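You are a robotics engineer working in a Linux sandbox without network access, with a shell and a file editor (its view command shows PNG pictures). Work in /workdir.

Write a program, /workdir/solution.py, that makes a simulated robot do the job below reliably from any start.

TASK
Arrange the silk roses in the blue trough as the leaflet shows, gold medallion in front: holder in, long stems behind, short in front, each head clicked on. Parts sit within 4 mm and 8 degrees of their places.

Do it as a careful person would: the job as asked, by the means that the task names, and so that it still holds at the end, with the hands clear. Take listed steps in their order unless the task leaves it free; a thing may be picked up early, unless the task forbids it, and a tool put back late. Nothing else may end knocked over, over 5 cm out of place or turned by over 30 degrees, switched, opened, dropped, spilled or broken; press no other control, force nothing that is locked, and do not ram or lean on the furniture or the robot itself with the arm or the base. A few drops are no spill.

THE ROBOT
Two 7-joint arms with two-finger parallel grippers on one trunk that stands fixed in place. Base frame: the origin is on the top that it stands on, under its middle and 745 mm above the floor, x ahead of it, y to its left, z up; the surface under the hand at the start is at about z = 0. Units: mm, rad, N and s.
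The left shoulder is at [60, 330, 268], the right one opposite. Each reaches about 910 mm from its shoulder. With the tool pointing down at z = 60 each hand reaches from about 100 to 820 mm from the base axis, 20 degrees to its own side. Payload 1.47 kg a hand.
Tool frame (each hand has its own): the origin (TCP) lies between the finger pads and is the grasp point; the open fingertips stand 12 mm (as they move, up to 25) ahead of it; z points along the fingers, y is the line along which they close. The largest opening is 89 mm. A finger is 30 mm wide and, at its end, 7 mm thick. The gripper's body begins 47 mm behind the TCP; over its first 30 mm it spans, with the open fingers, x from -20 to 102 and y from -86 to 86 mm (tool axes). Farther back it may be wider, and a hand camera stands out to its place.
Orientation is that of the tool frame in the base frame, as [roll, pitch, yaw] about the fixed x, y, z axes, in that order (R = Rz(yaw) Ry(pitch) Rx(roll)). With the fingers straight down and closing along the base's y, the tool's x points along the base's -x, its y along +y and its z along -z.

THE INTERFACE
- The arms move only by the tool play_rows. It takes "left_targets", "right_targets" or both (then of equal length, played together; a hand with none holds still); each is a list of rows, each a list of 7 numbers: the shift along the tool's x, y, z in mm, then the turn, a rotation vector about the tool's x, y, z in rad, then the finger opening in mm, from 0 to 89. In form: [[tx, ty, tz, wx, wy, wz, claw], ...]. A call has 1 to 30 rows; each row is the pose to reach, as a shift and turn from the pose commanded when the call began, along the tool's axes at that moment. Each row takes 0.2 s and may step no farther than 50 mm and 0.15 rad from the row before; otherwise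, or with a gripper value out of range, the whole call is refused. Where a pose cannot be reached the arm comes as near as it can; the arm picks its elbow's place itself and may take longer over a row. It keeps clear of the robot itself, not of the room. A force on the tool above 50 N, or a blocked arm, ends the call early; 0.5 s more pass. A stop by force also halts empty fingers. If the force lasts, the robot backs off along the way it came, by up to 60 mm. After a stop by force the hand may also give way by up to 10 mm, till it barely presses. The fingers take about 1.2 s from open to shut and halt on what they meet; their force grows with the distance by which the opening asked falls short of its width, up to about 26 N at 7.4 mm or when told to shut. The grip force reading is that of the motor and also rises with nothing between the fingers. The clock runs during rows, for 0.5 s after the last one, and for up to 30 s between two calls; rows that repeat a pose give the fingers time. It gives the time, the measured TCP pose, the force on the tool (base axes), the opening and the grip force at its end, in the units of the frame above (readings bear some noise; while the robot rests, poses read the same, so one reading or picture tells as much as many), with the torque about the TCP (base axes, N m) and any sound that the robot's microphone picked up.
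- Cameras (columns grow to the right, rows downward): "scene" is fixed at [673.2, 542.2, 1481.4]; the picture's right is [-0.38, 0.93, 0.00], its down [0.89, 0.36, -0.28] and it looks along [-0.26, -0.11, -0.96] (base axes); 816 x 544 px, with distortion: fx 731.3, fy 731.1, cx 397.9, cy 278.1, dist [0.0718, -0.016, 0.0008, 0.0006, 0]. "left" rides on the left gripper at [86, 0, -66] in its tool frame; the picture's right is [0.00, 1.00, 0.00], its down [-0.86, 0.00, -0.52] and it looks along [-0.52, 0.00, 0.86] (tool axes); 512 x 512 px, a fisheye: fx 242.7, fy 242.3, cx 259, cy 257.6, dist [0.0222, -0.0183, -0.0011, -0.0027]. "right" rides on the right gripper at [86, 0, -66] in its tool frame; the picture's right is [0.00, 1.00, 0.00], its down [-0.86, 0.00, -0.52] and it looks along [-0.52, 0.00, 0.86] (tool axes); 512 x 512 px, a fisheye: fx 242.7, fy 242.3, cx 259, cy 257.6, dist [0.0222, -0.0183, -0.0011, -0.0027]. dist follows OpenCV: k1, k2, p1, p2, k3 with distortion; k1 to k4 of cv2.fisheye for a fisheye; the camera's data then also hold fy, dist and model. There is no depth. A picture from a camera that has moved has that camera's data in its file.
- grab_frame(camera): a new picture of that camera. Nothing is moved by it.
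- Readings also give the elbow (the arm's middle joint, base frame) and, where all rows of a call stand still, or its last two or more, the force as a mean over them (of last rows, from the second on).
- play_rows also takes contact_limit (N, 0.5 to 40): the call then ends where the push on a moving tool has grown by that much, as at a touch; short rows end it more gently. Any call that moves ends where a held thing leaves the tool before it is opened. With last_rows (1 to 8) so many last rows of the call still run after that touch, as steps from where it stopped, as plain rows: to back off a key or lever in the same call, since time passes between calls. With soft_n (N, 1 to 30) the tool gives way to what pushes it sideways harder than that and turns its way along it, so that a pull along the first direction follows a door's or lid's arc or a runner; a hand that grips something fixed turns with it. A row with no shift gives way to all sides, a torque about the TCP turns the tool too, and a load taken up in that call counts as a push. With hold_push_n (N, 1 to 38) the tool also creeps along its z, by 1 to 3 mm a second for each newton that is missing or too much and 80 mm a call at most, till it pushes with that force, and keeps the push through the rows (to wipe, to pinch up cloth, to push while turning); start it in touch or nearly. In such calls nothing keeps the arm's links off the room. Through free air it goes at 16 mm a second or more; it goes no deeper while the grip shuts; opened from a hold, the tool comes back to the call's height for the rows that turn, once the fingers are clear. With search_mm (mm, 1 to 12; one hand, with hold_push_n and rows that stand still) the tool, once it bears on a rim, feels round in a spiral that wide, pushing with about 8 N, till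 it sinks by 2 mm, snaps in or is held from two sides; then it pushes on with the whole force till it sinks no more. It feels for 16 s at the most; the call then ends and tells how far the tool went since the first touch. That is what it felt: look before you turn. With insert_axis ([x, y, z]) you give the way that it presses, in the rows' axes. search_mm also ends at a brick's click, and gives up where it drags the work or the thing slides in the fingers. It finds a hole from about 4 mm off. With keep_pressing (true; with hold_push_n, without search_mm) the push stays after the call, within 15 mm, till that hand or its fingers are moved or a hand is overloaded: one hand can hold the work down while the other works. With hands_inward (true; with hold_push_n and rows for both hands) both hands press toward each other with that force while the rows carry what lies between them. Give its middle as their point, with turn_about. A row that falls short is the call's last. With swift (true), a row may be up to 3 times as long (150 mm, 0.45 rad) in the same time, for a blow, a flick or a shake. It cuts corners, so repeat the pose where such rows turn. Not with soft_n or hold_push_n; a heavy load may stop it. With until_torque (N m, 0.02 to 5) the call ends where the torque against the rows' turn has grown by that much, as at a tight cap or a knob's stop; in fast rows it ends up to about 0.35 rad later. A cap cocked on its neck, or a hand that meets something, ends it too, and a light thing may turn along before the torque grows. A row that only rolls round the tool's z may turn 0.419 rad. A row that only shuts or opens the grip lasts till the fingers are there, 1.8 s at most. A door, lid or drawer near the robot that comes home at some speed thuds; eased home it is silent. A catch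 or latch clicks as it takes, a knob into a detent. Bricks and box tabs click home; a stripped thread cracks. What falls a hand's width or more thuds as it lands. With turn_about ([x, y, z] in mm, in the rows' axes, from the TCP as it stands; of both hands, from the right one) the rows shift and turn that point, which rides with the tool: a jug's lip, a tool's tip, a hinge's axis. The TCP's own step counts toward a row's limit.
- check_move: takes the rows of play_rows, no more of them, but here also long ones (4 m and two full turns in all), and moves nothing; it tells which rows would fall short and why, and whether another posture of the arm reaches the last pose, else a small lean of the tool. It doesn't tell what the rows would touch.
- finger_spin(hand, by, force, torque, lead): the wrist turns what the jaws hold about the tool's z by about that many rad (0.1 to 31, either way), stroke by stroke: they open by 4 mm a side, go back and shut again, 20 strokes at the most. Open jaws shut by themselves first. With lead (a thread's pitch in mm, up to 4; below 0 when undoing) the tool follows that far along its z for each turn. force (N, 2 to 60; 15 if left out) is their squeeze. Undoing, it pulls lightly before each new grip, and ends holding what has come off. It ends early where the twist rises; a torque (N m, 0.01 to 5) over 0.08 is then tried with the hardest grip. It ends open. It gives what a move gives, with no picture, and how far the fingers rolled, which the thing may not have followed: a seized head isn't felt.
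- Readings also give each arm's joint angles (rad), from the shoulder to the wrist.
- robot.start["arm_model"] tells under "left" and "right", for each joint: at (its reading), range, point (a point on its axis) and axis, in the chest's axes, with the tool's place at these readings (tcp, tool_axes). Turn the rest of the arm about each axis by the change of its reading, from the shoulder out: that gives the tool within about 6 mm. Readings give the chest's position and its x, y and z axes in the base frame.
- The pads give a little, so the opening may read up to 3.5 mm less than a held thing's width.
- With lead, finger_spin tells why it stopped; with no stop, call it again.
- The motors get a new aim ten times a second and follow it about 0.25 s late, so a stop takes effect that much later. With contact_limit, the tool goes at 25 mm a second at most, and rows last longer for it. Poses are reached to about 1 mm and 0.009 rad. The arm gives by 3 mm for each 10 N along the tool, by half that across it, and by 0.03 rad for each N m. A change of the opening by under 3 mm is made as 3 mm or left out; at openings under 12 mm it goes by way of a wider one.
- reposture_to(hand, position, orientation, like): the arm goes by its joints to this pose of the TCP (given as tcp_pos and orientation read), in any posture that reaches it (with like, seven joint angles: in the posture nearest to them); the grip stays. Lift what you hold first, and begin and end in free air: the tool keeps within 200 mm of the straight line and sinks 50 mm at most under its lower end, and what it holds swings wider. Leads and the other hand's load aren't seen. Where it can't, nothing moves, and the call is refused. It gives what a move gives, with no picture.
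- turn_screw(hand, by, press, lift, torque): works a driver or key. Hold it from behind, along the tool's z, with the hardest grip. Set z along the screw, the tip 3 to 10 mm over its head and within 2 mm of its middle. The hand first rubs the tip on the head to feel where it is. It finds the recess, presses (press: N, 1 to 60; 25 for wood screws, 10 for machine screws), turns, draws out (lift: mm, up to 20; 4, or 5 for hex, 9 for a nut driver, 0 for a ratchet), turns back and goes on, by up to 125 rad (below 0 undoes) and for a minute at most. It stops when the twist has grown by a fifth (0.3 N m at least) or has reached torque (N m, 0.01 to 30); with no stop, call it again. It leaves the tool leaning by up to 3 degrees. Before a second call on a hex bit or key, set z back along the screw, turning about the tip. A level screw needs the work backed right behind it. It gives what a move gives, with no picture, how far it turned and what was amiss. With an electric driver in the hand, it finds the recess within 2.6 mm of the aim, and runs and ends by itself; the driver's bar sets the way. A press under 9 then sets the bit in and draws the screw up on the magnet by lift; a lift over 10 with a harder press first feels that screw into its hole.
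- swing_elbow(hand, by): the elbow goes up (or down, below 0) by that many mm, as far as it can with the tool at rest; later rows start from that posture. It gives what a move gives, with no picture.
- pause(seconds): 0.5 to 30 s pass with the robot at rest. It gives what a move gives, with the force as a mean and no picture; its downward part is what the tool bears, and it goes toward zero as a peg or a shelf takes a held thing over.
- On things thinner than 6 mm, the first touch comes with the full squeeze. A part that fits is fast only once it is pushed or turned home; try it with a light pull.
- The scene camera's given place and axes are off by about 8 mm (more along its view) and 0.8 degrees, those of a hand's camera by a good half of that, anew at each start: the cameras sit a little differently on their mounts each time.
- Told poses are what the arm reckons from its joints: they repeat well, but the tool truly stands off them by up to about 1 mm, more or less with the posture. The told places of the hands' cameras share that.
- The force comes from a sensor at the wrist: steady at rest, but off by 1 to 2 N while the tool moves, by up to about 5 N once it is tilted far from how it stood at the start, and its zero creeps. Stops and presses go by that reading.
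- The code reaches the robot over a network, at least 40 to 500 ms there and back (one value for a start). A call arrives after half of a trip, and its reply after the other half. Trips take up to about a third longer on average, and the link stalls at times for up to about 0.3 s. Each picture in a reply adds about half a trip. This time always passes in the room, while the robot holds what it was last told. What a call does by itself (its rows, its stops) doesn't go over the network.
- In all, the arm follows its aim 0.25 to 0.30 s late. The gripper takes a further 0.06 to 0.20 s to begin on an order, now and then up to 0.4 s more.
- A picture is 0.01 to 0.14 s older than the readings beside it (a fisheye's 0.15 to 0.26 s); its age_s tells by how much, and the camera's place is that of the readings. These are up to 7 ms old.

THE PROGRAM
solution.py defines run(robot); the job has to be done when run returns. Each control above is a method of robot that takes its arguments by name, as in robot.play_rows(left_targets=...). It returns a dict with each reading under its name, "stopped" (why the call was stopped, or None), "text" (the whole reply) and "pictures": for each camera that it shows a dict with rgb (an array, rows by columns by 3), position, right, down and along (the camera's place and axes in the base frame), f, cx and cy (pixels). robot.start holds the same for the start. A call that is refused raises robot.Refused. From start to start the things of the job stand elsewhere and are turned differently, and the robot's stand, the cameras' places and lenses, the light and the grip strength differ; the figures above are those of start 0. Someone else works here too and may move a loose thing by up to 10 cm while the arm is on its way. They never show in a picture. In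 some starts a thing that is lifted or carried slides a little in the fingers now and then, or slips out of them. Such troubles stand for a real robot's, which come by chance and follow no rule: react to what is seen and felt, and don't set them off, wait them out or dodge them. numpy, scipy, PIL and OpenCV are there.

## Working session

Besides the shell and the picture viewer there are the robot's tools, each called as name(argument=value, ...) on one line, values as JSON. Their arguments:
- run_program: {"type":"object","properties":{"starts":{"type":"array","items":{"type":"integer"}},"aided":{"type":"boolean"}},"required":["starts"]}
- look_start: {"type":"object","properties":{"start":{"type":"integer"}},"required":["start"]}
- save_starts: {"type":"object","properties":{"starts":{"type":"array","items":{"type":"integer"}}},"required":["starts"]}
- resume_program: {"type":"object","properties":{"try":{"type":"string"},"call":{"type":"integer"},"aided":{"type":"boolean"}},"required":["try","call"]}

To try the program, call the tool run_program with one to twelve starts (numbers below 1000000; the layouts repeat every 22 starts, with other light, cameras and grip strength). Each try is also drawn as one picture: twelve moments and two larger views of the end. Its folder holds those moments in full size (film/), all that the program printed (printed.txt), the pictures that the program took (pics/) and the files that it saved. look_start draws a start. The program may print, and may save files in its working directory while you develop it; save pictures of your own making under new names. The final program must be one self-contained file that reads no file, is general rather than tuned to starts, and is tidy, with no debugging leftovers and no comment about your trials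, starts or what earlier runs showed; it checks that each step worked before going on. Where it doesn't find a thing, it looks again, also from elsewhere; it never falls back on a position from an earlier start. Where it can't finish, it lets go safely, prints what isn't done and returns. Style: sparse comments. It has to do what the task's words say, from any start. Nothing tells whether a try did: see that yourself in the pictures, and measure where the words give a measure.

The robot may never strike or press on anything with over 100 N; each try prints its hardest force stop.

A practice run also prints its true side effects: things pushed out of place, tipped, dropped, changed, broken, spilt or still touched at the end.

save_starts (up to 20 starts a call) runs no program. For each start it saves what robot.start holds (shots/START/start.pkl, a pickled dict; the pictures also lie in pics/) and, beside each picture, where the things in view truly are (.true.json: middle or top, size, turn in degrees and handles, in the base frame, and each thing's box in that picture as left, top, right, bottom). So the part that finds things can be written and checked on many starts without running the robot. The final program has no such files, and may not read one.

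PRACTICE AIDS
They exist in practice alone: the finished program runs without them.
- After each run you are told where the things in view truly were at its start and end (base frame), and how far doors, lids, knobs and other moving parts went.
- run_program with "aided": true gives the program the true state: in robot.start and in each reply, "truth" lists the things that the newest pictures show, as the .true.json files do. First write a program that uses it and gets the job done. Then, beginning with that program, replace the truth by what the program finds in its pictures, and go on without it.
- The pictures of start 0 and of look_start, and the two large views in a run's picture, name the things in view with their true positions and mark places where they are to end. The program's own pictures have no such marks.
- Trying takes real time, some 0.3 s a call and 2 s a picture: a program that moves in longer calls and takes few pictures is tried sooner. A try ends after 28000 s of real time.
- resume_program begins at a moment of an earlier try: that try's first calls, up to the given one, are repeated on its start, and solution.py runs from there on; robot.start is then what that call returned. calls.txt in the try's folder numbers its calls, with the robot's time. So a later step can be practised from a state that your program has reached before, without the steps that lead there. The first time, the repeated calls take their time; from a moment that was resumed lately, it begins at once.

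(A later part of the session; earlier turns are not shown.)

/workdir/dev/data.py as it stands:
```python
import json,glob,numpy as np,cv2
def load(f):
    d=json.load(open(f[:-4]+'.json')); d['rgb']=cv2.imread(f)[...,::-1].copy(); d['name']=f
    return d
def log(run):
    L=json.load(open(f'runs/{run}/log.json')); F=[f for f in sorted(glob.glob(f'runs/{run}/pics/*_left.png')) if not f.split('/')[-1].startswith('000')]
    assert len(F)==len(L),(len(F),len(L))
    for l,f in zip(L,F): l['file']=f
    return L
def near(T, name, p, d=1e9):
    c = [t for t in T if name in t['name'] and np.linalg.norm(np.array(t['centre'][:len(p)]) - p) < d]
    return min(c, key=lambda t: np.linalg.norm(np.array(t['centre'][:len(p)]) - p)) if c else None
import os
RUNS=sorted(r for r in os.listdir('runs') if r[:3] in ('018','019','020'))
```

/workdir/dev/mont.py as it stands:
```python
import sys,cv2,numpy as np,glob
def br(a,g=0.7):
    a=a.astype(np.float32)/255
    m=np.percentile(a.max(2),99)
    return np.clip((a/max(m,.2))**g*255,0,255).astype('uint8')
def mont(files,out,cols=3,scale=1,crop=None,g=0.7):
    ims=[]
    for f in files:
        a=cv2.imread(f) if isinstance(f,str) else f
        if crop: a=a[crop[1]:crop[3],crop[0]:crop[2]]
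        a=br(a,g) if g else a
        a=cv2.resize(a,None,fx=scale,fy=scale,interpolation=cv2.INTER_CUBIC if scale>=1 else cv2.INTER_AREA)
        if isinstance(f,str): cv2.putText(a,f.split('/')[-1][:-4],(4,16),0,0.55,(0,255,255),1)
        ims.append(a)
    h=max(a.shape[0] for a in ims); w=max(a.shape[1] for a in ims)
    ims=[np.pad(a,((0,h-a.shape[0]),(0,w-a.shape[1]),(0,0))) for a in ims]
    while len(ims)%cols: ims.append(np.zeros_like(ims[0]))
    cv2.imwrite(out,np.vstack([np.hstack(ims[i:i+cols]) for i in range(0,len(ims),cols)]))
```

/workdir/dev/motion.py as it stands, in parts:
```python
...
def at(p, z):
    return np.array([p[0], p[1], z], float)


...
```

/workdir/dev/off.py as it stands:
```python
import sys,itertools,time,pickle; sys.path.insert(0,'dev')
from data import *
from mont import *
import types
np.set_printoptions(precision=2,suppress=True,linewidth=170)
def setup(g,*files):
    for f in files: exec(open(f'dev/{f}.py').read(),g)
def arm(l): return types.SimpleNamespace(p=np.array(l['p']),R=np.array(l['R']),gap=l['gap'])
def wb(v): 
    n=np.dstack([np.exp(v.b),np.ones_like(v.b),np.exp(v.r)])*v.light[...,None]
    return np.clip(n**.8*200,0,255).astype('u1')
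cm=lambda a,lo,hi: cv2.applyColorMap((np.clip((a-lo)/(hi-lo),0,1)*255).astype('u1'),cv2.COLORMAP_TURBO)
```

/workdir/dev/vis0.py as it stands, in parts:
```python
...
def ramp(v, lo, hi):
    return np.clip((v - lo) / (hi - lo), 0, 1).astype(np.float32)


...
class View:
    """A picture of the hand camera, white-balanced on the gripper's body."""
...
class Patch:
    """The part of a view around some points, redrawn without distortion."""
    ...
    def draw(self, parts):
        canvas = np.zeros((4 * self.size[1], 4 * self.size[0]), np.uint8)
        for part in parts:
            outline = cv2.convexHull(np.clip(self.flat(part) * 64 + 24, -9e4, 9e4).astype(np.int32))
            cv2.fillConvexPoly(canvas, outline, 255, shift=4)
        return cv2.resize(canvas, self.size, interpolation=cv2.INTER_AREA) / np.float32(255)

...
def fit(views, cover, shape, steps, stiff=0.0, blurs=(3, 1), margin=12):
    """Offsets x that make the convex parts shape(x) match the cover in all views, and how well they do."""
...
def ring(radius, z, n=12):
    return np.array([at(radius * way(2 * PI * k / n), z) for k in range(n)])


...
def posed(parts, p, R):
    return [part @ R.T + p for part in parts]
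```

View /workdir/v/a.png

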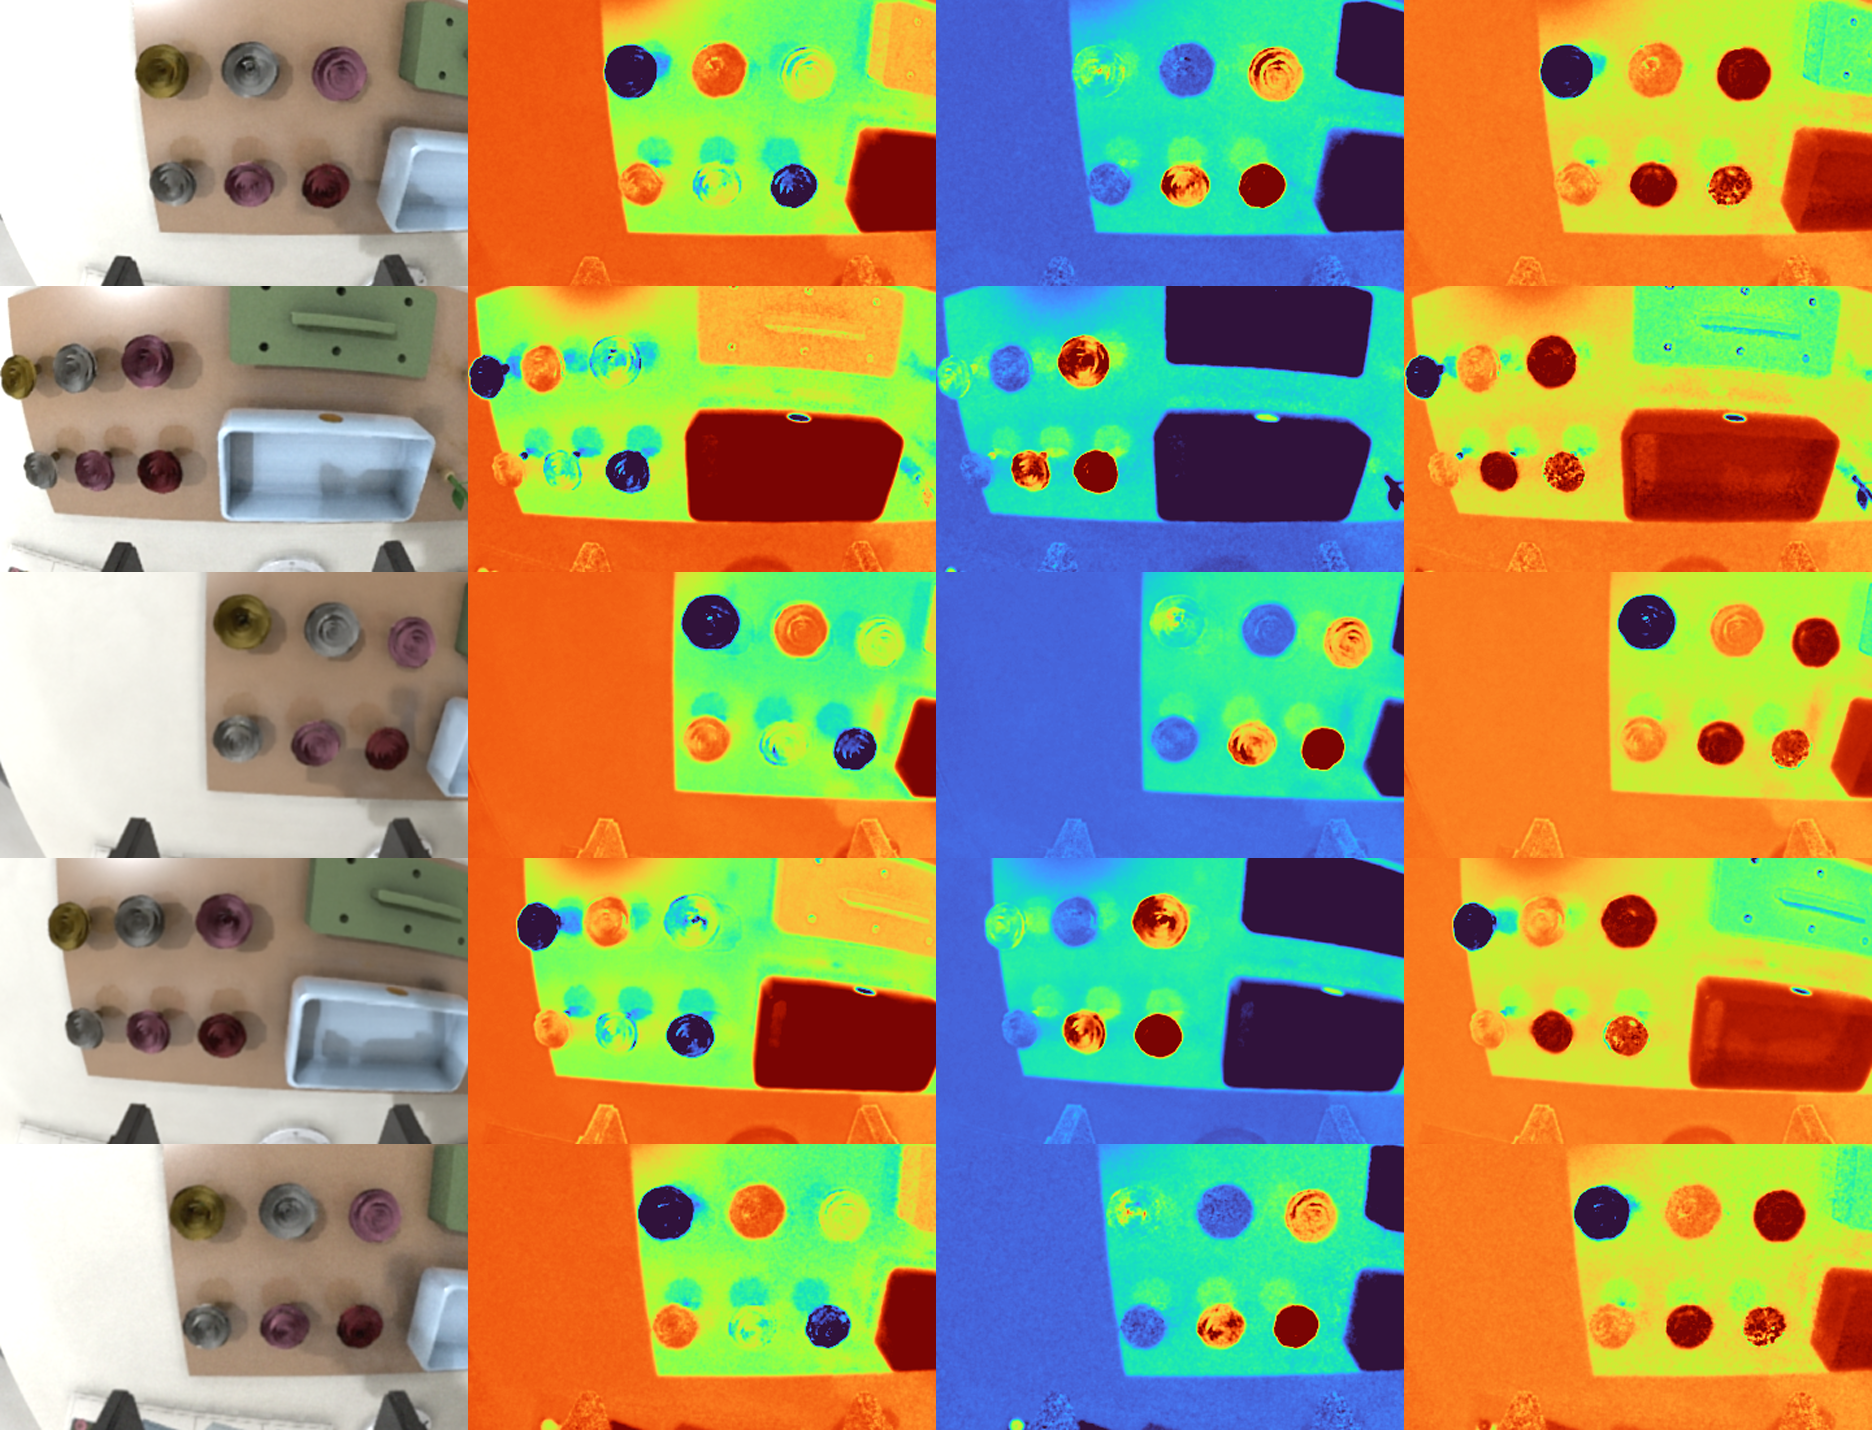

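```bash
cd /workdir && cat >> dev/vis0.py <<'EOF'


def leaf(side):
    base, tip = np.array([3.3, 0, 44 - 1.7 * side]), np.array([22.2, 0, 68.1 - 1.7 * side])
    outline = [(0, 1), (0.2, 7.2), (0.45, 9.9), (0.75, 6.6), (1, 0)]
    return np.array([base + t * (tip - base) + [0, s * w, 0] for t, w in outline for s in (-1, 1)]) * [side, 1, 1]


def stem_shape(length, hidden=0.0):
    return [np.vstack([ring(3.5, hidden), ring(3.5, length - 8)]),
            np.vstack([ring(2.1, length - 8), ring(2.1, length + 0.5)]), leaf(1), leaf(-1)]


COVER = {
    "trough": lambda v: ramp(v.b - v.r, 0.0, 0.25),
    "stem": lambda v: ramp(v.green, -0.02, 0.25),
    "stem on holder": lambda v: ramp(v.green, 0.2, 0.33),
    "pink": lambda v: ramp(v.r + v.b, 0.15, 0.55),
    "red": lambda v: ramp(v.r + v.b, 0.2, 0.8),
    "yellow": lambda v: ramp(v.b, -0.5, -0.95) * ramp(v.r, -0.1, 0.05),
    "white": lambda v: ramp(v.r - v.b, 0.42, 0.2) * ramp(v.r - v.b, -0.25, -0.15) * ramp(v.green, 0.17, 0.1) * ramp(v.light, 1.0, 0.85),
}
EOF
cat > dev/u7.py <<'EOF'
from off import *
setup(globals(),'motion','vis0')
M=pickle.load(open('dev/mounts.pkl','rb'))
out=[];Y=[];E={}
def head(y): return [np.vstack([ring(24.2+y[0],52+y[1],24),ring(20+y[2],58+y[3],16),ring(10,62,12),ring(21+y[4],42,16),ring(14+y[5],34,12)])]
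for r in RUNS:
    L=log(r); e=[]
    for i,l in enumerate(L):
        if l['tag']=='head_view' and L[i+2]['tag']=='head_pre':
            t=near(L[i+2]['truth'],'rose',L[i+2]['p'][:2]); col=t['name'].split()[0]
            vs=[View(load(l['file']),arm(l),M[r]) for l in L[i:i+4]]
            shape=lambda x: posed(head(x[2:]),at(np.array(t['centre'][:2])+x[:2],0),np.eye(3))
            x,q=fit(vs,COVER[col],shape,[.4,.4]+[.6]*6,np.r_[0,0,[.05]*6]); Y.append(x)
            x1,q1=fit(vs[1:2],COVER[col],lambda x:shape(np.r_[x[:2],x[2],np.zeros(5)]),[.4,.4,.4])
            e.append(np.r_[x1,q1]); E.setdefault(col,[]).append(e[-1])
            if r in RUNS[:1]+RUNS[-1:]:
                for v in vs[1:]:
                    P=Patch(v,COVER[col](v),np.vstack(shape(x)),12); out+=[cm((P.draw(shape(x))-P.cover)*P.open,-1,1)]
    if e: print(r,np.mean(e,0),np.std(e,0),t['yaw'],t['size'],t['name'])
Y=np.array(Y); print(len(Y)); print(np.median(Y,0)); print(Y.std(0))
for k in E: print(k,np.mean(E[k],0),np.std(E[k],0))
mont(out,'v/a.png',12,1.2,g=0)
EOF
time python dev/u7.py
```

```text
018_start10 [0.09 0.37 2.16 0.97] [0.33 0.4  0.17 0.01] 92.0 [49.0, 49.0, 41.0] white silk rose
019_start11 [ 0.2  -0.71  1.96  0.96] [0.23 0.37 0.32 0.03] 91.0 [49.0, 49.0, 41.0] white silk rose
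019_start2 [-0.48 -1.29  2.18  0.97] [0.58 0.26 0.25 0.03] 89.0 [49.0, 49.0, 41.0] white silk rose
019_start5 [ 0.94 -0.14  2.13  0.96] [0.45 0.46 0.28 0.04] 86.0 [49.0, 49.0, 41.0] white silk rose
019_start6 [-0.33 -1.39  2.05  0.96] [0.25 0.17 0.46 0.04] 89.0 [49.0, 49.0, 41.0] white silk rose
019_start7 [0.36 0.65 2.22 0.96] [0.55 0.73 0.25 0.03] 92.0 [49.0, 49.0, 41.0] white silk rose
019_start8 [ 1.06 -0.92  2.01  0.96] [0.46 0.55 0.35 0.03] 90.0 [49.0, 49.0, 41.0] white silk rose
020_start12 [-0.19 -1.08  2.09  0.97] [0.43 0.38 0.26 0.02] 90.0 [49.0, 49.0, 41.0] white silk rose
020_start13 [-0.51 -0.74  1.92  0.96] [0.21 0.5  0.24 0.04] 86.0 [49.0, 49.0, 41.0] white silk rose
020_start15 [ 0.62 -0.51  2.22  0.97] [0.49 0.34 0.26 0.02] 87.0 [49.0, 49.0, 41.0] white silk rose
020_start17 [-0.4  -2.43  2.17  0.96] [0.38 0.39 0.38 0.05] 88.0 [49.0, 49.0, 41.0] white silk rose
020_start9 [-0.71 -1.37  2.23  0.97] [0.31 0.58 0.28 0.03] 87.0 [49.0, 49.0, 41.0] white silk rose
72
[-0.08 -0.67  1.98  0.57  3.23  1.29  1.46  0.  ]
[0.65 1.07 0.44 1.32 1.86 2.03 0.6  0.15]
pink [ 0.1  -0.79  2.19  0.98] [0.71 0.85 0.1  0.  ]
yellow [ 0.11 -0.3   1.73  0.9 ] [0.44 1.1  0.21 0.03]
white [-0.07 -1.    2.41  0.97] [0.62 0.81 0.16 0.  ]
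red [ 0.17 -0.89  1.76  0.97] [0.94 0.87 0.17 0.01]
real	0m14.014s
user	0m13.738s
sys	0m0.184s
```

View /workdir/v/a.png

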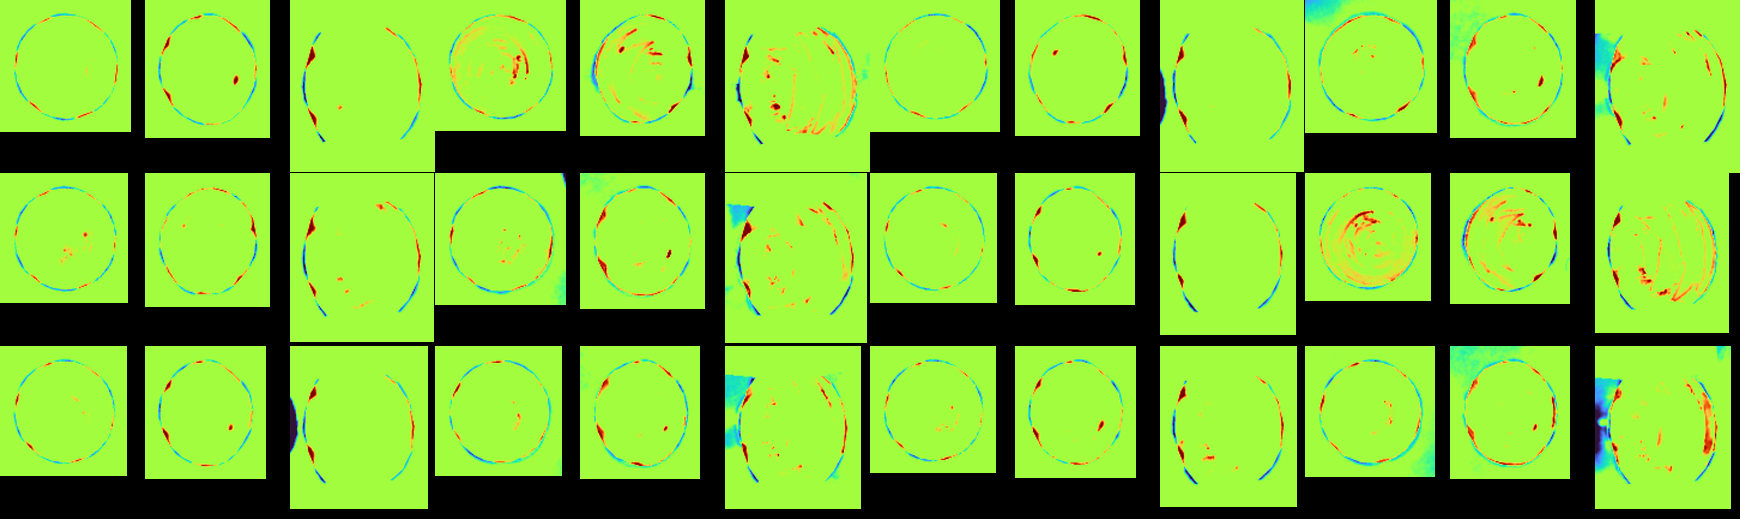

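```bash
cd /workdir && cat > dev/u8.py <<'EOF'
from off import *
setup(globals(),'motion','vis0')
M=pickle.load(open('dev/mounts.pkl','rb'))
out=[];o2=[];o3=[]
for k,r in enumerate(RUNS[:12]):
    L=log(r); ls=[l for l in L if l['tag']=='stem_near']; l=ls[k%len(ls)]
    v=View(load(l['file']),arm(l),M[r]); out+=[wb(v)]; o2+=[cm(v.green,-.1,.6)]; o3+=[cm(-.6*v.r-.5*v.b,0,.8)]
mont(out+o2+o3,'v/a.png',12,2,crop=(220,195,300,370),g=0)
EOF
python dev/u8.py
```

```text
(no output)
```

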